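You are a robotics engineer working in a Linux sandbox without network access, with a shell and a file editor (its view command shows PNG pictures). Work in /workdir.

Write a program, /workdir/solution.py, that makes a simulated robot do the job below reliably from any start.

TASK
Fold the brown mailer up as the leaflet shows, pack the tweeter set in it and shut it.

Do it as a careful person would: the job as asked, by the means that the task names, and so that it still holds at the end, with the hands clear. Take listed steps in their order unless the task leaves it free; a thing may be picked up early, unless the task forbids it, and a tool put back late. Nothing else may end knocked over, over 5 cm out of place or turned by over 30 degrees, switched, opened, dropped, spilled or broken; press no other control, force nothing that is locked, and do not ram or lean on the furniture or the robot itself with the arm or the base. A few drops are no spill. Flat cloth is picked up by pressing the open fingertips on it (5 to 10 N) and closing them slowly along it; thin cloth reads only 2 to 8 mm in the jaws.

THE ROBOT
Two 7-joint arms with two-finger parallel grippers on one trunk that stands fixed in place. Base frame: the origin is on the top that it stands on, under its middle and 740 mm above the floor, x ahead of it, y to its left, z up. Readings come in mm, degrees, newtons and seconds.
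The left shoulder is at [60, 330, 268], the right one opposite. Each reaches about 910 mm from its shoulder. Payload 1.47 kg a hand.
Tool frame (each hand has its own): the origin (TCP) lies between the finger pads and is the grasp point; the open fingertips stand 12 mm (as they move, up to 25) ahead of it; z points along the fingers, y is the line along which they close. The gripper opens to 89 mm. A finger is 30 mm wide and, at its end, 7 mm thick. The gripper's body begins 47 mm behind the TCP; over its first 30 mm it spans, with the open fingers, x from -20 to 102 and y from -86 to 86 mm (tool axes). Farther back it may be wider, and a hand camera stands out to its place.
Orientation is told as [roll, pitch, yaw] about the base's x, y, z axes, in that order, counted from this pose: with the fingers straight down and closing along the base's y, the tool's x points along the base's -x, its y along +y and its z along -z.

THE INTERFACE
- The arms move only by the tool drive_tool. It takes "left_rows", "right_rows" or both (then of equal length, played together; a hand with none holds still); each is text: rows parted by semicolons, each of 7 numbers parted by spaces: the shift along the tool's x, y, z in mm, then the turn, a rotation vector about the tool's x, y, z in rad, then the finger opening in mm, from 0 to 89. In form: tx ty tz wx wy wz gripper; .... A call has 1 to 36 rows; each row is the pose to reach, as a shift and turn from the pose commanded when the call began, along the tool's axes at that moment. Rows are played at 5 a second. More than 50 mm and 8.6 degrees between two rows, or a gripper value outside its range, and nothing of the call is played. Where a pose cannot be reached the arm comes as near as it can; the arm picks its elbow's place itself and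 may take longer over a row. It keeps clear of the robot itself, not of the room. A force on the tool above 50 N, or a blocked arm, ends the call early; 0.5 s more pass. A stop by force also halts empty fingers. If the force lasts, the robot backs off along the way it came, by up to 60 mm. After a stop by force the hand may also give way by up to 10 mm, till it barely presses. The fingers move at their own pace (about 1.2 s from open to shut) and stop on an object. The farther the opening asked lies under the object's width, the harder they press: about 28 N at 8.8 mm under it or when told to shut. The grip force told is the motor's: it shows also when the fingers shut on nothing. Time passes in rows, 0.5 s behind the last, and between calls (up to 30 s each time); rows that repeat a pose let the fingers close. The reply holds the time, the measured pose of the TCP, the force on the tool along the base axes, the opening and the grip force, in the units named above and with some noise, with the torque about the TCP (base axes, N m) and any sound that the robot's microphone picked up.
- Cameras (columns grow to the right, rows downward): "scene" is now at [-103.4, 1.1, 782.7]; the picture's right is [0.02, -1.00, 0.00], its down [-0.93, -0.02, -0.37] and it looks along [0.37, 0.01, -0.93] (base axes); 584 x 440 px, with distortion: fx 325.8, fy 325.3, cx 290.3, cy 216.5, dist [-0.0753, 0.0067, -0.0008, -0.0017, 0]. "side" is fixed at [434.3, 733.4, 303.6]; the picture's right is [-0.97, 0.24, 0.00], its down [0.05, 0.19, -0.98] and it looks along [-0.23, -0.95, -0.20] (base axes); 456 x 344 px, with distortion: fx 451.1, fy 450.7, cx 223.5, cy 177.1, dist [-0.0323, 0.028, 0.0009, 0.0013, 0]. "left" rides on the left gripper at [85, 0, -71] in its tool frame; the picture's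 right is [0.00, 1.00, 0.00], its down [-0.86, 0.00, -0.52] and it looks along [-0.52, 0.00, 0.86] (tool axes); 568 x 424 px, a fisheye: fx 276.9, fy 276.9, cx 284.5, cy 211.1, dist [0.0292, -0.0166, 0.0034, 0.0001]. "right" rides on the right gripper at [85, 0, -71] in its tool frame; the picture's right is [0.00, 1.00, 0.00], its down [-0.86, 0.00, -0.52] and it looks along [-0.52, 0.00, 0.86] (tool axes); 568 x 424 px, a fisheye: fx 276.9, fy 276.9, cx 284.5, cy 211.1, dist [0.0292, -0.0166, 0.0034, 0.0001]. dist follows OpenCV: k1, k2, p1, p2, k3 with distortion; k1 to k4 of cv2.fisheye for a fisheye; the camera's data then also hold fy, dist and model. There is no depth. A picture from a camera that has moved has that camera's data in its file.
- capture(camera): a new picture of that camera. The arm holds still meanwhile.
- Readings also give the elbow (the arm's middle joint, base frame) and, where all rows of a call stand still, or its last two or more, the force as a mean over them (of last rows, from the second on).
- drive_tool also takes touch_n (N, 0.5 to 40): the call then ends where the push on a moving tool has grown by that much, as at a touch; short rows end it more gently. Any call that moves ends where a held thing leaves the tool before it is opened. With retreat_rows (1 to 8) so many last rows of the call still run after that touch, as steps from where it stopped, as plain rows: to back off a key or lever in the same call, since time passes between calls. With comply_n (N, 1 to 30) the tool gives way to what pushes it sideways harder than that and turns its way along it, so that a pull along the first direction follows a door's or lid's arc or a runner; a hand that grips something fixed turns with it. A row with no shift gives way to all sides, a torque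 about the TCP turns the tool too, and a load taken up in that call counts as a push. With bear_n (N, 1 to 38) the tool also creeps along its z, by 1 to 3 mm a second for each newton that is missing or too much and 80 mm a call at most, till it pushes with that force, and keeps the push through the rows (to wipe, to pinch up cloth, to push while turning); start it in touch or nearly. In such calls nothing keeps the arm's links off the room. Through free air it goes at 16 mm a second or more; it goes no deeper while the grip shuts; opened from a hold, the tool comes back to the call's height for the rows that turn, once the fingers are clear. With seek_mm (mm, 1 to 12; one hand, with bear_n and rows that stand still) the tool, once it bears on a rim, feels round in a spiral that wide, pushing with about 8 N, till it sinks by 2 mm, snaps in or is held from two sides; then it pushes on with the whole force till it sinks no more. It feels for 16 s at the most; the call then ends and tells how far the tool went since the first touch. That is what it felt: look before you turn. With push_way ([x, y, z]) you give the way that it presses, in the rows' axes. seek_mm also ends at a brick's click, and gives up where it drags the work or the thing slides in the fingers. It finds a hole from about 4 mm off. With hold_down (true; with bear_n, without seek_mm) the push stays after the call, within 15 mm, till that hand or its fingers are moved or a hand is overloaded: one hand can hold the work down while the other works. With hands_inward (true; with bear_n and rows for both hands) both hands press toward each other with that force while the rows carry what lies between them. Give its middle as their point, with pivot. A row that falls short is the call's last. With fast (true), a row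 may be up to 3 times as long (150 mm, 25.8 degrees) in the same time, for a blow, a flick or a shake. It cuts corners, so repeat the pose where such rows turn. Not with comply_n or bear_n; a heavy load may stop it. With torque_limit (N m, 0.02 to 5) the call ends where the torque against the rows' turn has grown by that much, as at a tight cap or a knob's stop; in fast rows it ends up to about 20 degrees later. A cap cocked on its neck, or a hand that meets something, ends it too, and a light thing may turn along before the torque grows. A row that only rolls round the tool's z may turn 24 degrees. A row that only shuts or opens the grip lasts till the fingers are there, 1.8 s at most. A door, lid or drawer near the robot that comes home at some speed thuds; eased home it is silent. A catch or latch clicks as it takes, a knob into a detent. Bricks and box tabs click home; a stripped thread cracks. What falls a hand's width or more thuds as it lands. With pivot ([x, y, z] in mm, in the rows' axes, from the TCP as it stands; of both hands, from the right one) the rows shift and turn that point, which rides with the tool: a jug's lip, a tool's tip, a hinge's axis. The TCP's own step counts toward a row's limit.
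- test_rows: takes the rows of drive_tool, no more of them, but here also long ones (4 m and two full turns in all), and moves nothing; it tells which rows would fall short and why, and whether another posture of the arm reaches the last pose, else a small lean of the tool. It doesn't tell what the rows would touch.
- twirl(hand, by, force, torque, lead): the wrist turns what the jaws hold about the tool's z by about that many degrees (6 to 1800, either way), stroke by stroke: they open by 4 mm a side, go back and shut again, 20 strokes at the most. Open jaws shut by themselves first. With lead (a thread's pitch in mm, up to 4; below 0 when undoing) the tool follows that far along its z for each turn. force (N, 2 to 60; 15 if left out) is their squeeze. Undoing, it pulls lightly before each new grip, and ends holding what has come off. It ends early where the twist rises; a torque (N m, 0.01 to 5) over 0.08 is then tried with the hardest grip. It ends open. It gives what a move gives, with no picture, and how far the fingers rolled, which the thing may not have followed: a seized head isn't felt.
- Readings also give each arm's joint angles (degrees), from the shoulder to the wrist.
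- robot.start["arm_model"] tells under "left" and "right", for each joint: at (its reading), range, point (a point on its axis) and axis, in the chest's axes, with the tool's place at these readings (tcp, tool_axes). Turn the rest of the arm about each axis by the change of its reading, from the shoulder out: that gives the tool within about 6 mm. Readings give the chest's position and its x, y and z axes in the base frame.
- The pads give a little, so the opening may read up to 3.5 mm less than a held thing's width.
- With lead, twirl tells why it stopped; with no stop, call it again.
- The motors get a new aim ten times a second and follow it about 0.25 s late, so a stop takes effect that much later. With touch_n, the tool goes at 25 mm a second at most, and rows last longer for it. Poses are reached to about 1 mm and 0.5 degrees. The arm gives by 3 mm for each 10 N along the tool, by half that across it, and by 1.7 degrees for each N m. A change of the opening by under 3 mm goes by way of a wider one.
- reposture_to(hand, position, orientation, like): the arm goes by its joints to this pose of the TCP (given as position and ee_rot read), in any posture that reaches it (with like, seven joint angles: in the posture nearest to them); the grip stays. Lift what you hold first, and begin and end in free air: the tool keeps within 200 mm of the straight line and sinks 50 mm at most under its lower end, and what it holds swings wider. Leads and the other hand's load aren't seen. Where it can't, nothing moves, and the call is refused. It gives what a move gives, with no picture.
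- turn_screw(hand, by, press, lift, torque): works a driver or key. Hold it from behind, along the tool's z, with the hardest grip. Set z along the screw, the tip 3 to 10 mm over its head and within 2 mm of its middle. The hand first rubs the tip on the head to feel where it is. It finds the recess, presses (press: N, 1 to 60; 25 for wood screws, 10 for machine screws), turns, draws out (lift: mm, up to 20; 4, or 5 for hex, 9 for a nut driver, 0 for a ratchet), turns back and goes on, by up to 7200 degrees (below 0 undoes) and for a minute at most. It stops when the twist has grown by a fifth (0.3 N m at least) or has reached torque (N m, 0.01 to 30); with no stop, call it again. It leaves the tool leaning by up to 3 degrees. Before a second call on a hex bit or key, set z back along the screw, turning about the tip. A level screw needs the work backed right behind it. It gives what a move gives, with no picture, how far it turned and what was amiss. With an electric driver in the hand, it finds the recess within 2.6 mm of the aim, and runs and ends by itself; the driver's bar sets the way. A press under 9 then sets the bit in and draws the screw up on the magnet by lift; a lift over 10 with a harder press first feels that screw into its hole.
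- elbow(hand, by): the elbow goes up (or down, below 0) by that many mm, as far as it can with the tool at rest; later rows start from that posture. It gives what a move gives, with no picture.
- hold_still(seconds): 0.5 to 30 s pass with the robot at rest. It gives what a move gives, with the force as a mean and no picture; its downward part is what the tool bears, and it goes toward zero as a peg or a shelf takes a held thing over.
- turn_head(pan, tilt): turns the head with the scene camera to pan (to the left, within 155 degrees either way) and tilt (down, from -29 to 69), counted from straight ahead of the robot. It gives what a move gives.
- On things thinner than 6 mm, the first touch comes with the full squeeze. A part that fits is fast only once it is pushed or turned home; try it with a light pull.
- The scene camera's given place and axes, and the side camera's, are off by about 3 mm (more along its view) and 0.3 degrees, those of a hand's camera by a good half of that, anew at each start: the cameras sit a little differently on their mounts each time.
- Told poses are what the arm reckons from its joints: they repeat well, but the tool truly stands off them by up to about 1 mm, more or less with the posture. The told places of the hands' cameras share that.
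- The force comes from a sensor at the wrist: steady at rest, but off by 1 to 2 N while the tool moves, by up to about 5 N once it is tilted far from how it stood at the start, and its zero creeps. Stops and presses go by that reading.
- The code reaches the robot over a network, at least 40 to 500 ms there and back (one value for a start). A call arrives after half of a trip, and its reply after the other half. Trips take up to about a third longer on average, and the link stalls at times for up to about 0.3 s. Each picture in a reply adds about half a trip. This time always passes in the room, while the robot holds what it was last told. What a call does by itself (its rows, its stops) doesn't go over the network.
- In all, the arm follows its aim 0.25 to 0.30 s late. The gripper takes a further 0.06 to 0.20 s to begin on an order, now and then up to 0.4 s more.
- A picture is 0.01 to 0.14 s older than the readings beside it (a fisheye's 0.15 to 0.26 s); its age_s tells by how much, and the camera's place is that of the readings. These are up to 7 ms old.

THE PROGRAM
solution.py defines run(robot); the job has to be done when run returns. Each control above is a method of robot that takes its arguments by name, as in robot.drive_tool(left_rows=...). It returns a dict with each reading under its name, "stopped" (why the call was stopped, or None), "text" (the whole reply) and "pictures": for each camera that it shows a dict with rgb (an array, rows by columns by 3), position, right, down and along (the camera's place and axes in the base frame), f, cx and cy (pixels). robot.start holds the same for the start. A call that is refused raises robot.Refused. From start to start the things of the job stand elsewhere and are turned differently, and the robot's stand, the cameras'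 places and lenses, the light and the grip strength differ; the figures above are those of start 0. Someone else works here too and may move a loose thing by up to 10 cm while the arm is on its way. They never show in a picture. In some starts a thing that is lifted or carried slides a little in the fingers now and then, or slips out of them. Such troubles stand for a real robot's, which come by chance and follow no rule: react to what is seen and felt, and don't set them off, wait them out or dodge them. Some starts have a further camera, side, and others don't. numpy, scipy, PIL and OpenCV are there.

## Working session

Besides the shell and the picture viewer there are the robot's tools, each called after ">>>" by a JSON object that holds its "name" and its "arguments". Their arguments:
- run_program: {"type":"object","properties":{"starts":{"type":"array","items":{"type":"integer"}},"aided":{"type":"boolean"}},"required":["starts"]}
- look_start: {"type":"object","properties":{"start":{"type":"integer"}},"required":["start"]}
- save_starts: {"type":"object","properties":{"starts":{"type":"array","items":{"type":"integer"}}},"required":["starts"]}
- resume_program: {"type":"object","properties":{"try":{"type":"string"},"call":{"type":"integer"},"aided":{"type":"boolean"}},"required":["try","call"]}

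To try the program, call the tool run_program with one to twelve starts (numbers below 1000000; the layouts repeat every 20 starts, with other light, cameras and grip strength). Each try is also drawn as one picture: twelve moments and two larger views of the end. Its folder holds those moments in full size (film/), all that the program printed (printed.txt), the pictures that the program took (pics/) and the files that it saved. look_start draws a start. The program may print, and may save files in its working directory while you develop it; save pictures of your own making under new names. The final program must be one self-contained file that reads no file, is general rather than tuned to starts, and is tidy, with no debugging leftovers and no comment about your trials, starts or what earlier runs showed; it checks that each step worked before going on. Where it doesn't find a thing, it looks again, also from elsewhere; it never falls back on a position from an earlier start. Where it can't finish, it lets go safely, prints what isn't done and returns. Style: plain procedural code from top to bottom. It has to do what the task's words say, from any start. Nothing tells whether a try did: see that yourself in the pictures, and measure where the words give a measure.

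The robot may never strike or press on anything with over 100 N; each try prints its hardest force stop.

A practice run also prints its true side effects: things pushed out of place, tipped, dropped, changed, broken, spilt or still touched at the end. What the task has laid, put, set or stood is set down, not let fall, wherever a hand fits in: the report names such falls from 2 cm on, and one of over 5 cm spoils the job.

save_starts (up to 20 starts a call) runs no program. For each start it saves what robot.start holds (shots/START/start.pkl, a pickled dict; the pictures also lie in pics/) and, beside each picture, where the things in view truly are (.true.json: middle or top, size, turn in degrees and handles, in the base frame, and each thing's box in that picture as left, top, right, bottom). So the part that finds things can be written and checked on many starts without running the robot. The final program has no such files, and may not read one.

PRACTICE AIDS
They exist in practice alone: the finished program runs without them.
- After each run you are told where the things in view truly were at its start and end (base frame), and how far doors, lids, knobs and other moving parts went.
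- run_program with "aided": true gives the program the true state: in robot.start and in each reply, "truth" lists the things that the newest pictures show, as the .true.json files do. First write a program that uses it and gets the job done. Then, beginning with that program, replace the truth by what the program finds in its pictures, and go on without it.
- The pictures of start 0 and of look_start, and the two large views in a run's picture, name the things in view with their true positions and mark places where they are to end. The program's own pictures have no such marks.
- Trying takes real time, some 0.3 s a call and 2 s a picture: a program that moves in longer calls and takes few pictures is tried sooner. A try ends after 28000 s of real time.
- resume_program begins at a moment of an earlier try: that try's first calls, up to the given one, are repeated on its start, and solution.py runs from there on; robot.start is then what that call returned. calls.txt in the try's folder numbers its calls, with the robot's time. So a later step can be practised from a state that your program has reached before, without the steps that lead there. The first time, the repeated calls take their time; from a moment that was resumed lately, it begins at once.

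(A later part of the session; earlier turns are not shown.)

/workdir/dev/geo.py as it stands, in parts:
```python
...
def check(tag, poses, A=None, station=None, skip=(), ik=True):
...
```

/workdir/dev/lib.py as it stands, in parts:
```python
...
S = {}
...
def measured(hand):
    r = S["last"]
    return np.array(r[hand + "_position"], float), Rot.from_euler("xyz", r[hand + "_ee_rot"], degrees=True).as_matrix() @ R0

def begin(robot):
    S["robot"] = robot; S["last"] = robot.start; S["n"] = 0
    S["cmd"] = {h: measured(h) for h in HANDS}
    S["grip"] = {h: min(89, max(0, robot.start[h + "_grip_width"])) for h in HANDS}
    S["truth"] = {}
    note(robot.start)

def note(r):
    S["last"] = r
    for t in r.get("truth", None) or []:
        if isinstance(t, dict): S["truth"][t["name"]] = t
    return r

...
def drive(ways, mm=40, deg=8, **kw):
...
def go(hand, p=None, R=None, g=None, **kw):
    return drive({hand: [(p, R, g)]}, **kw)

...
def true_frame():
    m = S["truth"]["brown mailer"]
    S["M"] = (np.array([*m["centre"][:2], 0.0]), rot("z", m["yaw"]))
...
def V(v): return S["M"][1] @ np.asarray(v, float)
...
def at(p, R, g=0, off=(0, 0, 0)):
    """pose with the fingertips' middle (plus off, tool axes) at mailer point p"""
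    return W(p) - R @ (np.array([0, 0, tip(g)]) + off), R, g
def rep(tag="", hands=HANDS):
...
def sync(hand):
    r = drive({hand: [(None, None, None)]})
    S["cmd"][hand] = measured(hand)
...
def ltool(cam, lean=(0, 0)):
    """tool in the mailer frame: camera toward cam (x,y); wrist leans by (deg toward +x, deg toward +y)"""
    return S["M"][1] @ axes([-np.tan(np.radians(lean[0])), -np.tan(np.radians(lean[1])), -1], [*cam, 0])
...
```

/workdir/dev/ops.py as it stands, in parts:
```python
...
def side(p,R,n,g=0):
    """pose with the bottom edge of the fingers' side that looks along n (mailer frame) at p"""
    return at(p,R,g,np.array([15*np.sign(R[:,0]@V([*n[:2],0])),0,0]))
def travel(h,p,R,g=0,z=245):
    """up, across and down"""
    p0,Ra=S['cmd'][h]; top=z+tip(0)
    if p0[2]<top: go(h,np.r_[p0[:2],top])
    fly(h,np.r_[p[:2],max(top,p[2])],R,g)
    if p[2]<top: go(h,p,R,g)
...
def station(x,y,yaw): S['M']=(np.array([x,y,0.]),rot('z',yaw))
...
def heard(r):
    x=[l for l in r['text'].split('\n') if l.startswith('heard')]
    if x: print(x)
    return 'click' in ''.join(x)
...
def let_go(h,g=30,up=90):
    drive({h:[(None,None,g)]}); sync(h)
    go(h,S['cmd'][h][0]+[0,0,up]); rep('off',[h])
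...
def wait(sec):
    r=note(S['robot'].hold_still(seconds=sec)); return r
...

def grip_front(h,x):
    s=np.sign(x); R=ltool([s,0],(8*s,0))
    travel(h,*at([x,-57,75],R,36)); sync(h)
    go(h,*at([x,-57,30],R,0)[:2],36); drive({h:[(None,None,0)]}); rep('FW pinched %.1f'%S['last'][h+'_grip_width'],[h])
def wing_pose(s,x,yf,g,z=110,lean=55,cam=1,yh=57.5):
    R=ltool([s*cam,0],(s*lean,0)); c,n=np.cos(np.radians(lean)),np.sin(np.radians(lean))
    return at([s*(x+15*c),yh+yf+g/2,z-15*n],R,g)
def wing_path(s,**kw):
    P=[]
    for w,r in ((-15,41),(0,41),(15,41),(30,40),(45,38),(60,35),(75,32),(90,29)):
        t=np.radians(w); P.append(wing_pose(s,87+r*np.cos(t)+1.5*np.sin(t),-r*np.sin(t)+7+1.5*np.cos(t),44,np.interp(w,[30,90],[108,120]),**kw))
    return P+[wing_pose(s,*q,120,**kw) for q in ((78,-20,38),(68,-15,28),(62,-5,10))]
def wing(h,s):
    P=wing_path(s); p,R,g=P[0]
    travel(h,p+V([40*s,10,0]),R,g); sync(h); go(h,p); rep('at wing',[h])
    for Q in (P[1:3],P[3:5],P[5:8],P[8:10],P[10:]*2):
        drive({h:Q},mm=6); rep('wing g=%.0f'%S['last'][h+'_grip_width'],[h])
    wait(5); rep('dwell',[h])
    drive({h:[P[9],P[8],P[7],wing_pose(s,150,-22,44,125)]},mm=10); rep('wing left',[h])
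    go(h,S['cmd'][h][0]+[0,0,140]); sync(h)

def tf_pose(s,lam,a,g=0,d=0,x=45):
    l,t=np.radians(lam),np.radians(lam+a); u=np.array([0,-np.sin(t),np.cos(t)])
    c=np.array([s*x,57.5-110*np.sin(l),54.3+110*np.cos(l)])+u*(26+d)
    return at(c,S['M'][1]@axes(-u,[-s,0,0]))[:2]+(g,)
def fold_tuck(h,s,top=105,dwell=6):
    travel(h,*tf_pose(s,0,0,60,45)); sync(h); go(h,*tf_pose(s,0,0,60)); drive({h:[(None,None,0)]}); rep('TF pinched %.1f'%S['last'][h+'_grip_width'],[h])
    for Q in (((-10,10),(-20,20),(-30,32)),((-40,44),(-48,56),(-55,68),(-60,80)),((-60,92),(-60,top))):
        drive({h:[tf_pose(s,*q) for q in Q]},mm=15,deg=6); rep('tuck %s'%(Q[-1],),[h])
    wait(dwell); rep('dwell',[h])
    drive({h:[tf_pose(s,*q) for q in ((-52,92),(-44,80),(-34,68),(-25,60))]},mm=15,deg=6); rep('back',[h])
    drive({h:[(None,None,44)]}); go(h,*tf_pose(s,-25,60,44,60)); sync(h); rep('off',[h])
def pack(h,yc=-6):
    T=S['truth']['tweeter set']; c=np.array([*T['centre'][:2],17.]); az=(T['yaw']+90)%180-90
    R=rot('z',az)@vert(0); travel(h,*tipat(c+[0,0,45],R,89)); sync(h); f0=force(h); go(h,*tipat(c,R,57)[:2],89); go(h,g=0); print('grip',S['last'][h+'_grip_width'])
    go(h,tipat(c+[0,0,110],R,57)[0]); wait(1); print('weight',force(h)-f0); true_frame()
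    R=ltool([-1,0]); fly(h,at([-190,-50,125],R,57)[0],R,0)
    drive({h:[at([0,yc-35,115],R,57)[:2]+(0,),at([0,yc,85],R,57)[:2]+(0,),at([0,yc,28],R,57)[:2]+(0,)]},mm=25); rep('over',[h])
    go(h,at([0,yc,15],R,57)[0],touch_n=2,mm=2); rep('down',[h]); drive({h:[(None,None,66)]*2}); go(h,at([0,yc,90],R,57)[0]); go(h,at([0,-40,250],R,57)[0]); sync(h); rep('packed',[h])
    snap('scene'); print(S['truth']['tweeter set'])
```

View /workdir/v.png

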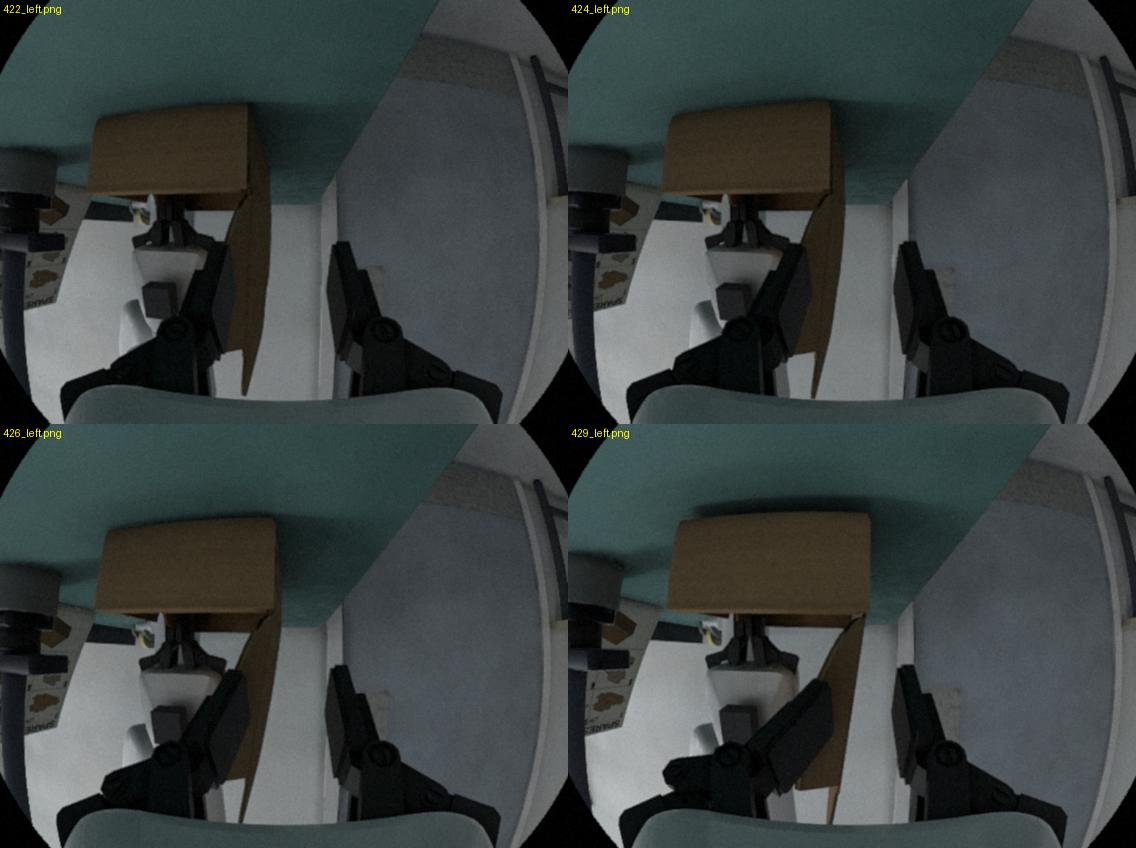

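```bash
cd /workdir && python3 - <<'E'
s=open('dev/ops.py').read()
a=s.index("def grip_front(h,x):"); b=s.index("def tf_pose")
s=s[:a]+'''def grip_front(h,x):
    s=np.sign(x); R=ltool([s,0],(8*s,0))
    travel(h,*at([x,-57,75],R,36)); sync(h)
    go(h,*at([x,-57,30],R,0)[:2],36); drive({h:[(None,None,0)]}); rep('FW pinched %.1f'%S['last'][h+'_grip_width'],[h]); bear(h,8)
def bear(h,n):
    p,R=S['cmd'][h]
    note(S['robot'].drive_tool(**{h+'_rows':'; '.join(['0 0 0 0 0 0 %g'%S['grip'][h]]*6)},bear_n=n,hold_down=True,push_way=[float(v) for v in R.T@[0,0,-1]]))
    S['cmd'][h]=(np.r_[p[:2],measured(h)[0][2]-0.3*n],R); rep('bear',[h])
def wing_pose(s,x,yf,g,z=110,lean=55,cam=1,yh=57.5):
    R=ltool([s*cam,0],(s*lean,0)); c,n=np.cos(np.radians(lean)),np.sin(np.radians(lean))
    return at([s*(x+15*c),yh+yf+g/2,z-15*n],R,g)
def wing_path(s,**kw):
    P=[]
    for w,r in ((-20,38),(0,38),(15,38),(30,38),(45,37),(60,35),(75,33),(90,31)):
        t=np.radians(w); P.append(wing_pose(s,87+r*np.cos(t)+1.5*np.sin(t),-r*np.sin(t)+7+1.5*np.cos(t)-np.interp(w,[0,20,60,90],[0,7,5,0]),0,np.interp(w,[30,90],[110,120]),**kw))
    return P+[wing_pose(s,89,-24,g,120,**kw) for g in range(6,49,6)]+[wing_pose(s,*q,120,**kw) for q in ((78,-20,38),(68,-15,28),(62,-5,10))]
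def wing(h,s):
    P=wing_path(s); p,R,g=P[0]
    travel(h,p+V([40*s,10,0]),R,g); sync(h); go(h,p); rep('at wing',[h])
    for Q in (P[1:3],P[3:5],P[5:8],P[8:16],P[16:18],P[18:]*2):
        drive({h:Q},mm=6); rep('wing g=%.0f'%S['last'][h+'_grip_width'],[h])
    wait(5); rep('dwell',[h])
    drive({h:[P[17],P[16],P[15],wing_pose(s,150,-24,48,125)]},mm=10); rep('wing left',[h])
    go(h,S['cmd'][h][0]+[0,0,140]); sync(h)

'''+s[b:]
open('dev/ops.py','w').write(s)
E
cat > solution.py <<'E'
import sys; sys.path.insert(0,'/workdir/dev')
from ops import *
from lib import print
def run(robot):
    begin(robot); true_frame(); S['grip']['right']=0; S['grip']['left']=0
    bear('right',8)
    wing('left',-1)
    let_go('right',36,230); go('right',S['cmd']['right'][0]+[60,-130,0]); true_frame()
    grip_front('left',-45); true_frame()
    wing('right',1); true_frame()
    fold_tuck('right',1,115)
    go('right',S['cmd']['right'][0]+[0,-200,30])
    let_go('left',36,230)
    pack('left')
E
sed -i 's/at(\[0,yc,28\],R,57)/at([0,yc,30],R,57)/; s/go(h,at(\[0,yc,15\],R,57)\[0\],touch_n=2,mm=2)/go(h,at([0,yc,15],R,57)[0],touch_n=4,mm=2)/' dev/ops.py
```

```text
(no output)
```

>>> {"name": "resume_program", "arguments": {"try": "045_start7", "call": 350, "aided": true}}

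```text
start 7: the program ran to its end; ended at 779 s after 76 calls; force stops 0; side effects: none; picture: runs/047_start7/film.png
truly, at the start (base frame, mm): brown mailer middle [246.0, -151.0, 2.0], turned 79.0 degrees; tweeter set middle [205.0, 242.0, 19.0], turned 65.0 degrees; brown mailer inside top [242.0, -150.0, 3.0], turned 79.0 degrees; brown mailer right inner wall middle [280.0, 30.0, 2.0], turned to 0.0 degrees (shut 90.0, open 0.0); brown mailer left front ear middle [305.0, -283.0, 2.0], turned to -0.0 degrees (shut 90.0, open 0.0); brown mailer right wall top middle [275.0, 1.0, 2.0], turned to 0.0 degrees (shut 90.0, open 0.0); brown mailer right front ear middle [349.0, -48.0, 2.0], turned to -0.0 degrees (shut 90.0, open 0.0); brown mailer right outer wall middle [269.0, -28.0, 2.0], turned to -0.0 degrees (shut 90.0, open 0.0); brown mailer front wall middle [328.0, -166.0, 2.0], turned to 0.0 degrees (shut 90.0, open 0.0); brown mailer left wall top middle [218.0, -303.0, 2.0], turned to 0.0 degrees (shut 90.0, open 0.0); brown mailer left outer wall middle [224.0, -274.0, 2.0], turned to -0.0 degrees (shut 90.0, open 0.0); brown mailer left inner wall middle [213.0, -332.0, 2.0], turned to 0.0 degrees (shut 90.0, open 0.0); brown mailer right back ear middle [188.0, -18.0, 2.0], turned to 0.0 degrees (shut 90.0, open 0.0); brown mailer left back ear middle [144.0, -254.0, 2.0], turned to 0.0 degrees (shut 90.0, open 0.0); brown mailer right lid wing middle [103.0, -16.0, 2.0], turned to 0.0 degrees (shut 90.0, open 0.0); brown mailer back wall middle [165.0, -136.0, 2.0], turned to -0.0 degrees (shut 90.0, open 0.0)
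truly, at the end (base frame, mm): brown mailer middle [233.0, -51.0, 2.0], turned -94.0 degrees; tweeter set middle [226.0, -54.0, 22.0], turned -95.0 degrees; brown mailer inside top [237.0, -52.0, 3.0], turned -94.0 degrees; brown mailer tuck flap middle [337.0, -58.0, 170.0], turned to 59.3 degrees (shut 90.0, open 0.0); brown mailer left lid wing middle [311.0, 29.0, 113.0], turned to 96.5 degrees (shut 90.0, open 0.0); brown mailer right lid wing middle [301.0, -141.0, 113.0], turned to 94.1 degrees (shut 90.0, open 0.0); brown mailer lid middle [322.0, -57.0, 102.0], turned to -22.5 degrees (shut 90.0, open 0.0); brown mailer left wall top middle [239.0, 44.0, 55.0], turned to 80.6 degrees (shut 90.0, open 0.0); brown mailer right wall top middle [227.0, -146.0, 55.0], turned to 81.1 degrees (shut 90.0, open 0.0); brown mailer front wall middle [177.0, -48.0, 28.0], turned to 90.2 degrees (shut 90.0, open 0.0); brown mailer left inner wall middle [239.0, 40.0, 30.0], turned to 98.5 degrees (shut 90.0, open 0.0); brown mailer right inner wall middle [227.0, -143.0, 30.0], turned to 98.0 degrees (shut 90.0, open 0.0); brown mailer back wall middle [292.0, -55.0, 28.0], turned to 83.4 degrees (shut 90.0, open 0.0); brown mailer left outer wall middle [239.0, 47.0, 28.0], turned to 89.5 degrees (shut 90.0, open 0.0); brown mailer right outer wall middle [227.0, -150.0, 28.0], turned to 89.5 degrees (shut 90.0, open 0.0); brown mailer right back ear middle [262.0, -148.0, 29.0], turned to 89.7 degrees (shut 90.0, open 0.0)
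truly, parts that move: brown mailer right inner wall turns from 90 (shut) to 0 (open) degrees: 0 at the start, 0 to 98.1 on the way, 98 at the end; brown mailer left front ear turns from 90 (shut) to 0 (open) degrees: -0 at the start, -0 to 89.5 on the way, 89.5 at the end; brown mailer right wall top turns from 90 (shut) to 0 (open) degrees: 0 at the start, 0 to 81.1 on the way, 81.1 at the end; brown mailer right front ear turns from 90 (shut) to 0 (open) degrees: -0 at the start, -0 to -0 on the way, -0 at the end; brown mailer right outer wall turns from 90 (shut) to 0 (open) degrees: -0 at the start, -0 to 89.6 on the way, 89.5 at the end; brown mailer front wall turns from 90 (shut) to 0 (open) degrees: 0 at the start, 0 to 91.5 on the way, 90.2 at the end; brown mailer left wall top turns from 90 (shut) to 0 (open) degrees: 0 at the start, 0 to 80.6 on the way, 80.6 at the end; brown mailer left outer wall turns from 90 (shut) to 0 (open) degrees: -0 at the start, -0 to 89.6 on the way, 89.5 at the end
```

```bash
cd /workdir && dev/lg . 200
```

```text
#351 bear R tip=[43.3 -55.7 29.1] F=[3.1 -1.2 6.5] | M=[234, -50] -93 FW=89.4 BW=87.2 lfe=89.5 lo=89.5 lt=80.5 li=98.6 ro=89.5 rt=81 ri=98.1 LID=2.5 TF=2.3
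#357 at wing L tip=[-130.6 79.2 97.5] F=[-0.1 -0.2 -0.3] | M=[234, -49] -93
#358 wing g=0 L tip=[-132.9 51.7 97.7] F=[-1. 2.1 -0.7] | FW=90 BW=88.3 LID=7.8 lw=11.2
#359 wing g=0 L tip=[-124.2 34.3 99.5] F=[-3.5 2. -1.3] | M=[234, -50, 4.0] -93 tilt2 FW=91.5 BW=91.5 LID=8.7 lw=27.9
#360 wing g=0 L tip=[-97.9 33.1 106.4] F=[-3.4 0.7 -0.2] | M=[235, -51, 4.0] -94 tilt2 LID=1.5 lw=88.4
#361 wing g=48 L tip=[-97.6 57.6 107.9] F=[-2. -0.7 -1. ] | M=[235, -51, 3.0] -94 tilt1 lw=89.7
#362 wing g=28 L tip=[-76.5 56.7 107.4] F=[-2. -0.5 -0.6] | M=[235, -51] -94 FW=90.6 LID=-2.3 lw=139.4
#363 wing g=10 L tip=[-70.3 57.7 107.4] F=[-2. -0.7 -0.2] | FW=90 BW=91 lw=164.4
#364 dwell L tip=[-70.3 57.7 107.2] F=[-1.3 -0.8 -0.3]
#365 wing left L tip=[-158.2 58.1 111.8] F=[0.1 0.4 -0.3] | M=[234, -50] -93 LID=0.7 lw=96.7
#370 off R tip=[45.5 -57.6 254.8] F=[0.9 -0.2 -1.6]
#377 FW pinched 2.9 L tip=[-44.2 -56.7 29.6] F=[-0.4 0.5 -0.4] | M=[232, -50] -94
#378 bear L tip=[-43.2 -56.1 29.5] F=[-2.4 -2.1 10. ] | M=[233, -51] -94
#382 at wing R tip=[131.4 78.4 97.2] F=[0.8 -0.5 -1.7]
#383 wing g=0 R tip=[133.1 51.7 97.2] F=[1.9 1.1 -1.7] | M=[233, -52] -94 LID=4.9 rw=8.1
#384 wing g=0 R tip=[124.7 35.1 99.7] F=[3.3 2.4 -1.9] | M=[232, -52, 3.0] -94 tilt2 FW=91.1 BW=91.5 LID=9.8 rw=21.5
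#385 wing g=0 R tip=[98.9 34. 106.7] F=[4.2 -0.1 -3.2] | M=[234, -50, 4.0] -93 tilt2 LID=2.4 rw=77.2
#386 wing g=48 R tip=[98.4 57.6 106.9] F=[3.9 -0.3 -2.3] | M=[234, -50, 3.0] -93 tilt2 LID=3.3 rw=80.9
#387 wing g=29 R tip=[77. 55.6 107. ] F=[3.6 -1.1 -1.5] | M=[235, -49] -92 tilt1 LID=-0.7 rw=137.2
#388 wing g=10 R tip=[71.4 56.5 107.2] F=[3.2 -1.6 -1.5] | M=[235, -49] -92 FW=90.5 LID=-2.6 rw=159.9
#389 dwell R tip=[71.6 57. 107.3] F=[2.6 -1.5 -1.6] | M=[235, -50] -93 BW=90.9 rw=160.8
#390 wing left R tip=[159.1 57.9 113.1] F=[0.7 -0.5 -1.7] | M=[233, -51] -93 LID=0.7 rw=94.1
#399 TF pinched 3.3 R tip=[44.7 57.6 190.2] F=[-0.2 -1.4 -1.6] | LID=-2 TF=0.5
#400 tuck (-30, 32) R tip=[44.6 112.9 177.3] F=[0.7 -1.6 2.5] | M=[234, -51] -93 BW=83.3 LID=-20.6 TF=28.5
#401 tuck (-60, 80) R tip=[44. 146.4 137.5] F=[2.9 2.5 3.8] | LID=-50.7 TF=77.5
#402 tuck (-60, 115) R tip=[44.3 134.4 126.4] F=[3. 2.9 3.7] | LID=-51.5 TF=113.9
#403 dwell R tip=[44.4 134.1 126.1] F=[2. 1.9 2.9] | M=[233, -51] -93
#404 back R tip=[44.8 90.2 175.6] F=[1.8 1.6 0.9] | LID=-16.7 TF=59.1
#407 off R tip=[44.8 54.6 225.1] F=[0.9 -0.3 -1.5] | M=[233, -51] -94 LID=-22.4
#411 off L tip=[-46.3 -56. 254.9] F=[-0. 0.7 -0.3]
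grip 56.8
weight [0.1 0.2 -1.9]
#420 over L tip=[-0.5 -5.4 30.2] F=[-0.3 0.9 -2.2]
#421 down L tip=[-0.7 -5.4 21.1] F=[0.1 0.7 -2.2]
#425 packed L tip=[0.4 -40.3 251. ] F=[-0.2 1. -0.4]
{'name': 'tweeter set', 'centre': [226, -54, 22.0], 'size': [135, 57, 38.0], 'yaw': -95, 'tilt': 0, 'foot_top_z': [3, 41.0]}
426 779.0 s capture

01:04
```

```bash
cd /workdir && cat >> dev/ops.py <<'E'

def corner(p,n,R):
    """pose with the shut fingertips' foremost corner against the plane through p with normal n"""
    m=R.T@V(n); return at(p,R,0,np.array([-15*np.clip(m[0]*8,-1,1),-7*np.clip(m[1]*8,-1,1),0]))
def chain(lam,a,r,yh=55.5):
    l,t=np.radians(lam),np.radians(lam+a)
    n=np.array([0,np.cos(t),np.sin(t)])
    return np.array([0,yh-110*np.sin(l)-r*np.sin(t),54.3+110*np.cos(l)+r*np.cos(t)])+1.5*n,n
def lower_lid(h,s):
    R=ltool([0,-1])
    def pose(lam,a,yh=55.5,up=0):
        if lam+a<90: return side(chain(lam,a,46,yh)[0]+[0,19,up],R,(0,1))
        return side(chain(lam,a,27,yh)[0]+[0,0,up],R,(0,1))
    travel(h,*pose(-28,60,62,20)); sync(h); go(h,*pose(-28,60,62,-15),touch_n=1.5,mm=3); rep('touch',[h])
    for Q in (((-31,75,60),),((-20,76,57),(-10,76)),((0,75),(15,75)),((25,73),(35,70),(45,68)),((55,66),(65,66))):
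        drive({h:[pose(*q) for q in Q]},mm=8); rep('lower %s'%(Q[-1],),[h])
    wait(6); rep('dwell',[h])
    drive({h:[pose(55,62),pose(45,60),pose(35,58),pose(25,55,55.5,20)]},mm=15); rep('up',[h])
def on_lid(s,lam,r,x=22,lean=15,up=0):
    l=np.radians(lam); n=np.array([0,np.cos(l),np.sin(l)])
    return corner(np.array([s*x,55.5-r*np.sin(l),54.3+r*np.cos(l)])+(1.5+up)*n,n,ltool([s,0],(s*lean,0)))
def on_flap(s,lam,a,r=28,up=0):
    p,n=chain(lam,a,r); R=ltool([0,-1],(s*10,np.interp(lam+a,[130,190],[0,-20])))
    return side(p+n*up+[s*12,0,0],R,(0,1))
def tuck(A,B,s):
    travel(A,*on_lid(s,10,60)); sync(A); drive({A:[on_lid(s,l,np.interp(l,[10,45],[60,50])) for l in (20,30,40,46,52)]},mm=8); rep('lid down',[A])
    travel(B,*on_flap(-s,52,60,up=25),z=200); sync(B)
    for Q in (((52,60),),((52,70),(52,80)),((52,92),(52,104)),((54,116),),((60,120),(66,120)),((72,120),)):
        drive({B:[on_flap(-s,*q) for q in Q],A:[on_lid(s,q[0]+2,50) for q in Q]},mm=4); rep('tuck %s'%(Q[-1],))
    drive({A:[on_lid(s,80,50)]},mm=4); rep('in')
    go(B,S['cmd'][B][0]+V([0,-20,10]),mm=8); go(B,S['cmd'][B][0]+V([0,-5,40])); rep('B off')
    drive({B:[on_lid(-s,75,98,up=15),on_lid(-s,80,98)]}); go(B,*on_lid(-s,93,98),touch_n=10,mm=3); rep('home'); heard(S['last'])
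    wait(10); rep('dwell')
    go(A,S['cmd'][A][0]+[0,0,100]); go(B,S['cmd'][B][0]+[0,0,100],mm=10); rep('off'); wait(15); rep('later')
E
cat > dev/t3.py <<'E'
import sys,os; sys.path.insert(0,'/workdir/dev'); os.chdir('/tmp')
from ops import *
import builtins; print=builtins.print
import geo
for s,a_,b_,st in ((1,'right','left',(233,-50,-90)),(-1,'left','right',(233,-50,-90))):
    station(*st)
    for lam,a in ((52,60),(52,104),(72,120)):
        A={'FW':89,'BW':90,'LID':lam,'TF':a,'lw':90,'rw':90}
        for k in 'lr': A.update({k+'fe':90,k+'be':90,k+'o':90,k+'t':81,k+'i':99})
        geo.check('%d %d %d'%(s,lam,a),{a_:on_lid(s,lam,50),b_:on_flap(-s,lam,a)},A,st)
    geo.check('home',{a_:on_lid(s,80,50),b_:on_lid(-s,90,98)})
E
python3 dev/t3.py
cat > solution.py <<'E'
import sys; sys.path.insert(0,'/workdir/dev')
from ops import *
from lib import print
def run(robot):
    begin(robot); true_frame(); S['grip']['right']=0; S['grip']['left']=0
    lower_lid('left',-1); go('left',S['cmd']['left'][0]+[0,150,30]); true_frame()
    tuck('right','left',1)
E
```

```text
1 52 60: r[mast 157.9 z131 x262 J4=164 J6=29 J7=123 LID-tip 0] l[mast 58.7 z155 x155 J4=153 J6=34 J7=-110 TF-tip 0] hands (17.7, 'body2')
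1 52 104: r[mast 157.9 z131 x262 J4=164 J6=29 J7=123 LID-tip 0] l[mast 55.0 z134 x160 J4=155 J6=27 J7=-95 TF-tip 1 LID-fing 16] hands (17.3, 'body2')
1 72 120: r[mast 143.8 z116 x258 J4=166 J6=25 J7=123 LID-tip 0] l[mast 12.2 z90 x170 J4=155 J6=23 J7=-59 FW-tip -1 TF-tip 1 LID-fing 4] hands (20.8, 'body2')
home: r[mast 139.5 z109 x258 J4=166 J6=23 J7=122] l[mast 76.4 z100 x205 J4=156 J6=16 J7=143] hands (-8.0, 'body2')
-1 52 60: l[mast 149.5 z131 x262 J4=149 J6=25 J7=135 LID-tip 0] r[mast 81.7 z155 x155 J4=169 J6=41 J7=-115 TF-tip 0] hands (17.7, 'body2')
-1 52 104: l[mast 149.5 z131 x262 J4=149 J6=25 J7=135 LID-tip 0] r[mast 77.3 z134 x160 J4=173 J6=33 J7=-103 TF-tip 1 LID-fing 16] hands (17.6, 'rear')
-1 72 120: l[mast 136.0 z116 x258 J4=151 J6=22 J7=134 LID-tip 0] r[mast 35.2 z90 x170 J4=175 J6=22 J7=-68 FW-tip -1 TF-tip 1 LID-fing 4] hands (20.8, 'rear')
home: l[mast 132.1 z109 x258 J4=151 J6=20 J7=134] r[mast 87.2 z100 x205 J4=173 J6=21 J7=131] hands (-8.0, 'body2')
```

```bash
cd /workdir && sed -i 's/on_lid(-s,75,98,up=15),on_lid(-s,80,98)\]}); go(B,\*on_lid(-s,93,98)/on_lid(-s,75,98,35,22,up=15),on_lid(-s,80,98,35,22)]}); go(B,*on_lid(-s,93,98,35,22)/' dev/ops.py && cat > solution.py <<'E'
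import sys; sys.path.insert(0,'/workdir/dev')
from ops import *
from lib import print
def run(robot):
    begin(robot); true_frame(); S['grip']['right']=0; S['grip']['left']=0
    go('left',S['cmd']['left'][0]+[50,220,0],g=0)
    lower_lid('right',1); go('right',S['cmd']['right'][0]+[0,-150,30]); true_frame()
    tuck('left','right',-1)
E
```

```text
(no output)
```

>>> {"name": "resume_program", "arguments": {"try": "047_start7", "call": 425, "aided": true}}

```text
start 7: the program ran to its end; ended at 866 s after 35 calls; force stops 0; side effects: none; picture: runs/048_start7/film.png
truly, at the start (base frame, mm): brown mailer middle [246.0, -151.0, 2.0], turned 79.0 degrees; tweeter set middle [205.0, 242.0, 19.0], turned 65.0 degrees; brown mailer inside top [242.0, -150.0, 3.0], turned 79.0 degrees; brown mailer right inner wall middle [280.0, 30.0, 2.0], turned to 0.0 degrees (shut 90.0, open 0.0); brown mailer left front ear middle [305.0, -283.0, 2.0], turned to -0.0 degrees (shut 90.0, open 0.0); brown mailer right wall top middle [275.0, 1.0, 2.0], turned to 0.0 degrees (shut 90.0, open 0.0); brown mailer right front ear middle [349.0, -48.0, 2.0], turned to -0.0 degrees (shut 90.0, open 0.0); brown mailer right outer wall middle [269.0, -28.0, 2.0], turned to -0.0 degrees (shut 90.0, open 0.0); brown mailer front wall middle [328.0, -166.0, 2.0], turned to 0.0 degrees (shut 90.0, open 0.0); brown mailer left wall top middle [218.0, -303.0, 2.0], turned to 0.0 degrees (shut 90.0, open 0.0); brown mailer left outer wall middle [224.0, -274.0, 2.0], turned to -0.0 degrees (shut 90.0, open 0.0); brown mailer left inner wall middle [213.0, -332.0, 2.0], turned to 0.0 degrees (shut 90.0, open 0.0); brown mailer right back ear middle [188.0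, -18.0, 2.0], turned to 0.0 degrees (shut 90.0, open 0.0); brown mailer left back ear middle [144.0, -254.0, 2.0], turned to 0.0 degrees (shut 90.0, open 0.0); brown mailer right lid wing middle [103.0, -16.0, 2.0], turned to 0.0 degrees (shut 90.0, open 0.0); brown mailer back wall middle [165.0, -136.0, 2.0], turned to -0.0 degrees (shut 90.0, open 0.0)
truly, at the end (base frame, mm): brown mailer middle [233.0, -51.0, 2.0], turned -94.0 degrees; tweeter set middle [226.0, -54.0, 22.0], turned -95.0 degrees; brown mailer inside top [237.0, -52.0, 3.0], turned -94.0 degrees; brown mailer tuck flap middle [348.0, -58.0, 164.0], turned to 64.0 degrees (shut 90.0, open 0.0); brown mailer lid middle [327.0, -57.0, 99.0], turned to -28.9 degrees (shut 90.0, open 0.0); brown mailer left lid wing middle [318.0, 28.0, 111.0], turned to 96.5 degrees (shut 90.0, open 0.0); brown mailer right lid wing middle [307.0, -142.0, 111.0], turned to 94.1 degrees (shut 90.0, open 0.0); brown mailer right wall top middle [227.0, -146.0, 55.0], turned to 81.1 degrees (shut 90.0, open 0.0); brown mailer front wall middle [177.0, -48.0, 28.0], turned to 90.2 degrees (shut 90.0, open 0.0); brown mailer left wall top middle [239.0, 44.0, 55.0], turned to 80.6 degrees (shut 90.0, open 0.0); brown mailer right front ear middle [195.0, -144.0, 27.0], turned to 89.5 degrees (shut 90.0, open 0.0); brown mailer right inner wall middle [227.0, -143.0, 30.0], turned to 98.0 degrees (shut 90.0, open 0.0); brown mailer right outer wall middle [227.0, -150.0, 28.0], turned to 89.5 degrees (shut 90.0, open 0.0); brown mailer back wall middle [292.0, -55.0, 28.0], turned to 83.4 degrees (shut 90.0, open 0.0); brown mailer left inner wall middle [239.0, 40.0, 30.0], turned to 98.5 degrees (shut 90.0, open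 0.0); brown mailer right back ear middle [262.0, -148.0, 29.0], turned to 89.7 degrees (shut 90.0, open 0.0)
truly, parts that move: brown mailer right inner wall turns from 90 (shut) to 0 (open) degrees: 0 at the start, 0 to 98.1 on the way, 98 at the end; brown mailer left front ear turns from 90 (shut) to 0 (open) degrees: -0 at the start, -0 to 89.5 on the way, 89.5 at the end; brown mailer right wall top turns from 90 (shut) to 0 (open) degrees: 0 at the start, 0 to 81.1 on the way, 81.1 at the end; brown mailer right front ear turns from 90 (shut) to 0 (open) degrees: -0 at the start, -0 to 89.5 on the way, 89.5 at the end; brown mailer right outer wall turns from 90 (shut) to 0 (open) degrees: -0 at the start, -0 to 89.6 on the way, 89.5 at the end; brown mailer front wall turns from 90 (shut) to 0 (open) degrees: 0 at the start, 0 to 91.5 on the way, 90.2 at the end; brown mailer left wall top turns from 90 (shut) to 0 (open) degrees: 0 at the start, 0 to 80.6 on the way, 80.6 at the end; brown mailer left outer wall turns from 90 (shut) to 0 (open) degrees: -0 at the start, -0 to 89.6 on the way, 89.5 at the end
```

```bash
cd /workdir && dev/lg . 200
```

```text
#430 touch R tip=[0.2 94.8 183.2] F=[0.7 -0.4 -1. ] | M=[233, -51] -94 FW=90.2 BW=83.4 rbe=89.7 lo=89.5 lt=80.6 li=98.5 ro=89.5 rt=81.1 ri=98 LID=-27 lw=96.5 rw=94.1 TF=72.1
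#431 lower (-31, 75, 60) R tip=[0.8 90.2 183.6] F=[0.5 -0.5 -0.6] | LID=-25.4 TF=73.1
#432 lower (-10, 76) R tip=[0.3 37.5 183. ] F=[1. -0.5 -1.6] | LID=-22.4 TF=64
#433 lower (15, 75) R tip=[0.4 -14.8 162.1] F=[1. -0.2 -1.4] | lfe=89.5 rfe=89.5
#434 lower (45, 68) R tip=[0.3 -63. 123.2] F=[1. -0.4 -1.3]
#435 lower (65, 66) R tip=[1.1 -80.9 84.6] F=[0.9 -0.2 -1.4]
#436 dwell R tip=[1. -80.8 84.9] F=[0.7 -0.4 -1.2]
#437 up R tip=[0.3 -31.9 183.8] F=[0.7 -0.4 -1.6]
#442 lid down L tip=[-7.3 23.5 89.5] F=[0.3 0.6 -0.2] | LID=-28.9
#446 tuck (52, 60) L tip=[-7.3 22.2 88.3] F=[0.1 0.6 -0.3] R tip=[12. -73.2 112.3] F=[0.9 -0.3 -1.1]
#447 tuck (52, 80) L tip=[-7.2 22.3 88.3] F=[-0. 0.5 -0.4] R tip=[12.1 -68.5 103.9] F=[0.8 -0.4 -1.1]
#448 tuck (52, 104) L tip=[-7.2 22.3 88.3] F=[-0. 0.3 -0.4] R tip=[11.7 -58.6 94.8] F=[0.8 -0.3 -1.3]
#449 tuck (54, 116) L tip=[-7.9 21.4 87.3] F=[0.2 0.6 -0.4] R tip=[11.8 -55. 87.7] F=[0.9 -0.5 -1.2]
#450 tuck (66, 120) L tip=[-7.5 16.2 77.9] F=[-0.1 0.4 -0.1] R tip=[10.9 -57.6 65.7] F=[0.8 -0.1 -1.4]
#451 tuck (72, 120) L tip=[-8.1 14.1 73.4] F=[0.1 0.4 -0.2] R tip=[11. -59.5 55.2] F=[0.6 -0.4 -1.1]
#452 in L tip=[-7.9 12.8 67.7] F=[-0. 0.6 -0.4] R tip=[10.9 -59.5 55.3] F=[0.8 -0.2 -1.3]
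#454 B off L tip=[-7.8 12.9 67.9] F=[0.1 0.6 -0.4] R tip=[11.2 -84.4 104.9] F=[0.6 -0.4 -1.5]
#456 home L tip=[-7.8 12.9 67.9] F=[-0.2 0.5 -0.4] R tip=[20.9 -45.8 55.6] F=[0.8 -0.3 -1.2]
#457 dwell L tip=[-7.8 12.9 67.9] F=[0.1 0.5 -0.4] R tip=[20.9 -45.7 55.6] F=[0.8 -0.4 -1.2]
#459 off L tip=[-8.4 13.5 168.3] F=[0.1 0.3 -0.4] R tip=[21.6 -45.5 155.9] F=[0.7 -0.4 -1.1]
#460 later L tip=[-8.4 13.5 168.3] F=[-0.1 0.5 -0.3] R tip=[21.6 -45.5 155.9] F=[0.7 -0.3 -1.5]
460 865.6 s hold_still

01:18
```

```bash
cd /workdir && python3 - <<'E'
s=open('dev/ops.py').read()
a=s.index("    travel(h,*pose(-28,60,62,20))"); b=s.index("    wait(6); rep('dwell',[h])\n    drive({h:[pose(55,62)")
s=s[:a]+'''    travel(h,*pose(-28,60,62,20)); sync(h); rep('over',[h])
    for Q in (((-28,60,62),(-32,75,62)),((-36,90,62),(-38,102,62)),((-28,102,58),(-18,102,56)),((-8,102),(2,102)),((12,100),(22,96)),((32,90),(42,84)),((52,78),(62,74))):
        drive({h:[pose(*q) for q in Q]},mm=8); rep('lower %s'%(Q[-1],),[h])
'''+s[b:]
open('dev/ops.py','w').write(s)
E
cat > solution.py <<'E'
import sys; sys.path.insert(0,'/workdir/dev')
from ops import *
from lib import print
def run(robot):
    begin(robot); true_frame(); S['grip']['right']=0; S['grip']['left']=0
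    go('left',S['cmd']['left'][0]+[50,220,0],g=0)
    lower_lid('right',1); go('right',S['cmd']['right'][0]+[0,-150,30]); true_frame()
    if S['truth']['brown mailer lid']['now']>10: tuck('left','right',-1)
E
```

```text
(no output)
```

>>> {"name": "resume_program", "arguments": {"try": "047_start7", "call": 425, "aided": true}}

```text
start 7: the program ran to its end; ended at 808 s after 14 calls; force stops 0; side effects: none; picture: runs/049_start7/film.png
truly, at the start (base frame, mm): brown mailer middle [246.0, -151.0, 2.0], turned 79.0 degrees; tweeter set middle [205.0, 242.0, 19.0], turned 65.0 degrees; brown mailer inside top [242.0, -150.0, 3.0], turned 79.0 degrees; brown mailer right inner wall middle [280.0, 30.0, 2.0], turned to 0.0 degrees (shut 90.0, open 0.0); brown mailer left front ear middle [305.0, -283.0, 2.0], turned to -0.0 degrees (shut 90.0, open 0.0); brown mailer right wall top middle [275.0, 1.0, 2.0], turned to 0.0 degrees (shut 90.0, open 0.0); brown mailer right front ear middle [349.0, -48.0, 2.0], turned to -0.0 degrees (shut 90.0, open 0.0); brown mailer right outer wall middle [269.0, -28.0, 2.0], turned to -0.0 degrees (shut 90.0, open 0.0); brown mailer front wall middle [328.0, -166.0, 2.0], turned to 0.0 degrees (shut 90.0, open 0.0); brown mailer left wall top middle [218.0, -303.0, 2.0], turned to 0.0 degrees (shut 90.0, open 0.0); brown mailer left outer wall middle [224.0, -274.0, 2.0], turned to -0.0 degrees (shut 90.0, open 0.0); brown mailer left inner wall middle [213.0, -332.0, 2.0], turned to 0.0 degrees (shut 90.0, open 0.0); brown mailer right back ear middle [188.0, -18.0, 2.0], turned to 0.0 degrees (shut 90.0, open 0.0); brown mailer left back ear middle [144.0, -254.0, 2.0], turned to 0.0 degrees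 (shut 90.0, open 0.0); brown mailer right lid wing middle [103.0, -16.0, 2.0], turned to 0.0 degrees (shut 90.0, open 0.0); brown mailer back wall middle [165.0, -136.0, 2.0], turned to -0.0 degrees (shut 90.0, open 0.0)
truly, at the end (base frame, mm): brown mailer middle [233.0, -51.0, 2.0], turned -94.0 degrees; tweeter set middle [226.0, -54.0, 22.0], turned -95.0 degrees; brown mailer inside top [237.0, -52.0, 3.0], turned -94.0 degrees; brown mailer right lid wing middle [271.0, -140.0, 111.0], turned to 94.1 degrees (shut 90.0, open 0.0); brown mailer tuck flap middle [277.0, -54.0, 175.0], turned to 64.2 degrees (shut 90.0, open 0.0); brown mailer right wall top middle [227.0, -146.0, 55.0], turned to 81.1 degrees (shut 90.0, open 0.0); brown mailer lid middle [295.0, -55.0, 109.0], turned to 1.5 degrees (shut 90.0, open 0.0); brown mailer right outer wall middle [227.0, -150.0, 28.0], turned to 89.5 degrees (shut 90.0, open 0.0); brown mailer right inner wall middle [227.0, -143.0, 30.0], turned to 98.0 degrees (shut 90.0, open 0.0); brown mailer left lid wing middle [281.0, 31.0, 111.0], turned to 96.5 degrees (shut 90.0, open 0.0); brown mailer right back ear middle [261.0, -148.0, 28.0], turned to 89.5 degrees (shut 90.0, open 0.0); brown mailer left wall top middle [239.0, 44.0, 55.0], turned to 80.6 degrees (shut 90.0, open 0.0); brown mailer front wall middle [177.0, -48.0, 28.0], turned to 90.2 degrees (shut 90.0, open 0.0); brown mailer back wall middle [291.0, -55.0, 28.0], turned to 86.1 degrees (shut 90.0, open 0.0); brown mailer left outer wall middle [239.0, 47.0, 28.0], turned to 89.5 degrees (shut 90.0, open 0.0); brown mailer left inner wall middle [239.0, 40.0, 30.0], turned to 98.5 degrees (shut 90.0, open 0.0)
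truly, parts that move: brown mailer right inner wall turns from 90 (shut) to 0 (open) degrees: 0 at the start, 0 to 98 on the way, 98 at the end; brown mailer left front ear turns from 90 (shut) to 0 (open) degrees: -0 at the start, -0 to -0 on the way, -0 at the end; brown mailer right wall top turns from 90 (shut) to 0 (open) degrees: 0 at the start, 0 to 81.1 on the way, 81.1 at the end; brown mailer right front ear turns from 90 (shut) to 0 (open) degrees: -0 at the start, -0 to -0 on the way, -0 at the end; brown mailer right outer wall turns from 90 (shut) to 0 (open) degrees: -0 at the start, -0 to 89.5 on the way, 89.5 at the end; brown mailer front wall turns from 90 (shut) to 0 (open) degrees: 0 at the start, 0 to 90.2 on the way, 90.2 at the end; brown mailer left wall top turns from 90 (shut) to 0 (open) degrees: 0 at the start, 0 to 80.6 on the way, 80.6 at the end; brown mailer left outer wall turns from 90 (shut) to 0 (open) degrees: -0 at the start, -0 to 89.5 on the way, 89.5 at the end
```

```bash
cd /workdir && dev/lg . 200
```

```text
#429 over R tip=[-0.5 94.3 210.9] F=[0.9 -0.3 -1.2] | M=[233, -51] -94 FW=90.2 BW=83.4 rbe=89.7 lo=89.5 lt=80.6 li=98.5 ro=89.5 rt=81.1 ri=98 LID=-22.5 lw=96.5 rw=94.1 TF=59.3
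#430 lower (-32, 75, 62) R tip=[0.8 94. 182.9] F=[0.2 -0.3 0. ] | LID=-26.6 TF=73.5
#431 lower (-38, 102, 62) R tip=[0.6 93.3 163.3] F=[0.8 -0.2 0.7] | LID=-33.3 TF=99.6
#432 lower (-18, 102, 56) R tip=[0.3 48.3 166.1] F=[1.3 -0.2 0.9] | LID=-11 TF=100.8
#433 lower (2, 102) R tip=[0.9 10.1 159.5] F=[-0.3 -0.4 1.1] | LID=8.4 TF=98.3
#434 lower (22, 96) R tip=[-0.2 -24.9 145.4] F=[0.7 -0.4 0.6] | LID=24.1 TF=93.6
#435 lower (42, 84) R tip=[-0.2 -55.8 121.1] F=[0.8 -0.3 -1.4] | BW=86.1 LID=1.5 TF=64.2
#436 lower (62, 74) R tip=[0.3 -76.7 87.1] F=[0.7 -0.4 -1.3]
#437 dwell R tip=[0.3 -76.5 87.3] F=[0.8 -0.4 -1.3]
#438 up R tip=[0.5 -32.1 183. ] F=[0.9 -0.2 -1.5]
439 807.9 s drive_tool

01:23
```

```bash
cd /workdir && python3 - <<'E'
s=open('dev/ops.py').read()
a=s.index("def lower_lid(h,s):")
s=s[:a]+'''def on_flap(s,lam,a,up=0,yh=62.):
    R=ltool([0,-1],(s*8,np.interp(lam+a,[100,130,185],[0,-8,-16])))
    if lam+a<90: return side(chain(lam,a,46,yh)[0]+[0,22,up],R,(0,1))
    return side(chain(lam,a,np.interp(lam,[0,60],[24,28]),yh)[0]+[0,0,up],R,(0,1))
def on_lid(s,lam,r,up=0,yh=60.):
    l=np.radians(lam); n=np.array([0,np.cos(l),np.sin(l)])
    return side(np.array([0,yh-r*np.sin(l),54.3+r*np.cos(l)])+(1.5+up)*n,ltool([0,1],(s*8,np.interp(lam,[10,50,90],[20,14,0]))),(0,-1))
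def shut(A,B,s):
    travel(B,*on_flap(-s,-28,60,20)); sync(B); rep('over',[B])
    for Q in (((-28,60),(-32,75),(-36,90),(-38,102)),((-28,102),(-18,102),(-8,102)),((2,102),(8,102))):
        drive({B:[on_flap(-s,*q) for q in Q]},mm=8); rep('lower %s'%(Q[-1],),[B])
    travel(A,*on_lid(s,8,78,25)); sync(A); go(A,*on_lid(s,8,78))
    ra=lambda l:np.interp(l,[8,60],[78,62])
    for Q in (((14,102),(20,103)),((28,104),(36,105)),((44,106),(52,108)),((58,110),(64,112)),((68,112),(72,112))):
        drive({B:[on_flap(-s,*q,yh=np.interp(q[0],[10,50],[62,60])) for q in Q],A:[on_lid(s,q[0]+1,ra(q[0])) for q in Q]},mm=5); rep('tuck %s'%(Q[-1],))
    drive({A:[on_lid(s,80,62)]},mm=4); rep('in')
    go(B,S['cmd'][B][0]+V([0,-15,10]),mm=8); go(B,S['cmd'][B][0]+V([-150*s,0,100])); rep('B off')
    go(A,*on_lid(s,86,85),mm=5); rep('forward',[A]); go(A,*on_lid(s,96,100),touch_n=10,mm=3); rep('home',[A]); heard(S['last'])
    wait(10); rep('dwell',[A])
    go(A,S['cmd'][A][0]+[0,0,30],mm=3); rep('off',[A]); go(A,S['cmd'][A][0]+[0,0,100]); wait(15); rep('later',[A])
'''
open('dev/ops.py','w').write(s)
E
cat > dev/t3.py <<'E'
import sys,os; sys.path.insert(0,'/workdir/dev'); os.chdir('/tmp')
from ops import *
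import builtins; print=builtins.print
import geo
for s,a_,b_,st in ((-1,'left','right',(233,-50,-90)),):
    station(*st)
    for lam,a,r in ((8,102,78),(36,105,70),(72,112,62)):
        A={'FW':89,'BW':85,'LID':lam+5,'TF':a,'lw':90,'rw':90}
        for k in 'lr': A.update({k+'fe':90,k+'be':90,k+'o':90,k+'t':81,k+'i':99})
        geo.check('%d %d %d'%(s,lam,a),{a_:on_lid(s,lam,r),b_:on_flap(-s,lam,a)},A,st)
E
python3 dev/t3.py
cat > solution.py <<'E'
import sys; sys.path.insert(0,'/workdir/dev')
from ops import *
from lib import print
def run(robot):
    begin(robot); true_frame(); S['grip']['right']=0; S['grip']['left']=0
    go('left',S['cmd']['left'][0]+[80,220,0],g=0)
    shut('left','right',-1)
E
```

```text
-1 8 102: l[mast 218.2 z162 x380 J4=122 J6=61 J7=34 LID-tip -1 TF-fing 13] r[mast 146.9 z198 x217 J4=156 J6=47 J7=-124 TF-tip -1 LID-tip 21] hands (-1.9, 'rear')
-1 36 105: l[mast 185.1 z145 x347 J4=130 J6=52 J7=37 LID-tip -0] r[mast 91.1 z161 x176 J4=166 J6=38 J7=-106 TF-tip 0 LID-tip 18] hands (5.2, 'rear')
-1 72 112: l[mast 160.5 z114 x322 J4=140 J6=35 J7=46 LID-tip -0] r[mast 32.2 z93 x173 J4=171 J6=22 J7=-80 FW-tip -1 TF-tip -1 LID-fing 4] hands (2.1, 'rear')
```

>>> {"name": "resume_program", "arguments": {"try": "047_start7", "call": 425, "aided": true}}

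```text
start 7: the program ran to its end; ended at 845 s after 25 calls; force stops 0; side effects: none; picture: runs/050_start7/film.png
truly, at the start (base frame, mm): brown mailer middle [246.0, -151.0, 2.0], turned 79.0 degrees; tweeter set middle [205.0, 242.0, 19.0], turned 65.0 degrees; brown mailer inside top [242.0, -150.0, 3.0], turned 79.0 degrees; brown mailer right inner wall middle [280.0, 30.0, 2.0], turned to 0.0 degrees (shut 90.0, open 0.0); brown mailer left front ear middle [305.0, -283.0, 2.0], turned to -0.0 degrees (shut 90.0, open 0.0); brown mailer right wall top middle [275.0, 1.0, 2.0], turned to 0.0 degrees (shut 90.0, open 0.0); brown mailer right front ear middle [349.0, -48.0, 2.0], turned to -0.0 degrees (shut 90.0, open 0.0); brown mailer right outer wall middle [269.0, -28.0, 2.0], turned to -0.0 degrees (shut 90.0, open 0.0); brown mailer front wall middle [328.0, -166.0, 2.0], turned to 0.0 degrees (shut 90.0, open 0.0); brown mailer left wall top middle [218.0, -303.0, 2.0], turned to 0.0 degrees (shut 90.0, open 0.0); brown mailer left outer wall middle [224.0, -274.0, 2.0], turned to -0.0 degrees (shut 90.0, open 0.0); brown mailer left inner wall middle [213.0, -332.0, 2.0], turned to 0.0 degrees (shut 90.0, open 0.0); brown mailer right back ear middle [188.0, -18.0, 2.0], turned to 0.0 degrees (shut 90.0, open 0.0); brown mailer left back ear middle [144.0, -254.0, 2.0], turned to 0.0 degrees (shut 90.0, open 0.0); brown mailer right lid wing middle [103.0, -16.0, 2.0], turned to 0.0 degrees (shut 90.0, open 0.0); brown mailer back wall middle [165.0, -136.0, 2.0], turned to -0.0 degrees (shut 90.0, open 0.0)
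truly, at the end (base frame, mm): brown mailer middle [220.0, -50.0, 2.0], turned -95.0 degrees; tweeter set middle [214.0, -53.0, 22.0], turned -96.0 degrees; brown mailer inside top [224.0, -50.0, 3.0], turned -95.0 degrees; brown mailer tuck flap middle [166.0, -45.0, 115.0], turned to 50.1 degrees (shut 90.0, open 0.0); brown mailer lid middle [232.0, -51.0, 87.0], turned to 51.7 degrees (shut 90.0, open 0.0); brown mailer right lid wing middle [211.0, -135.0, 73.0], turned to 94.0 degrees (shut 90.0, open 0.0); brown mailer right wall top middle [212.0, -144.0, 55.0], turned to 81.2 degrees (shut 90.0, open 0.0); brown mailer left lid wing middle [227.0, 35.0, 73.0], turned to 96.4 degrees (shut 90.0, open 0.0); brown mailer right front ear middle [177.0, -141.0, 29.0], turned to 89.9 degrees (shut 90.0, open 0.0); brown mailer right outer wall middle [212.0, -148.0, 28.0], turned to 89.5 degrees (shut 90.0, open 0.0); brown mailer right inner wall middle [212.0, -141.0, 30.0], turned to 98.0 degrees (shut 90.0, open 0.0); brown mailer left wall top middle [229.0, 45.0, 55.0], turned to 80.7 degrees (shut 90.0, open 0.0); brown mailer back wall middle [276.0, -55.0, 28.0], turned to 91.4 degrees (shut 90.0, open 0.0); brown mailer front wall middle [161.0, -44.0, 28.0], turned to 83.3 degrees (shut 90.0, open 0.0); brown mailer right back ear middle [243.0, -147.0, 26.0], turned to 89.5 degrees (shut 90.0, open 0.0); brown mailer left inner wall middle [229.0, 41.0, 30.0], turned to 98.4 degrees (shut 90.0, open 0.0)
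truly, parts that move: brown mailer right inner wall turns from 90 (shut) to 0 (open) degrees: 0 at the start, 0 to 98 on the way, 98 at the end; brown mailer left front ear turns from 90 (shut) to 0 (open) degrees: -0 at the start, -0 to -0 on the way, -0 at the end; brown mailer right wall top turns from 90 (shut) to 0 (open) degrees: 0 at the start, 0 to 81.2 on the way, 81.2 at the end; brown mailer right front ear turns from 90 (shut) to 0 (open) degrees: -0 at the start, -0 to 89.9 on the way, 89.9 at the end; brown mailer right outer wall turns from 90 (shut) to 0 (open) degrees: -0 at the start, -0 to 89.5 on the way, 89.5 at the end; brown mailer front wall turns from 90 (shut) to 0 (open) degrees: 0 at the start, 0 to 90.2 on the way, 83.3 at the end; brown mailer left wall top turns from 90 (shut) to 0 (open) degrees: 0 at the start, 0 to 80.7 on the way, 80.7 at the end; brown mailer left outer wall turns from 90 (shut) to 0 (open) degrees: -0 at the start, -0 to 89.5 on the way, 89.5 at the end
```

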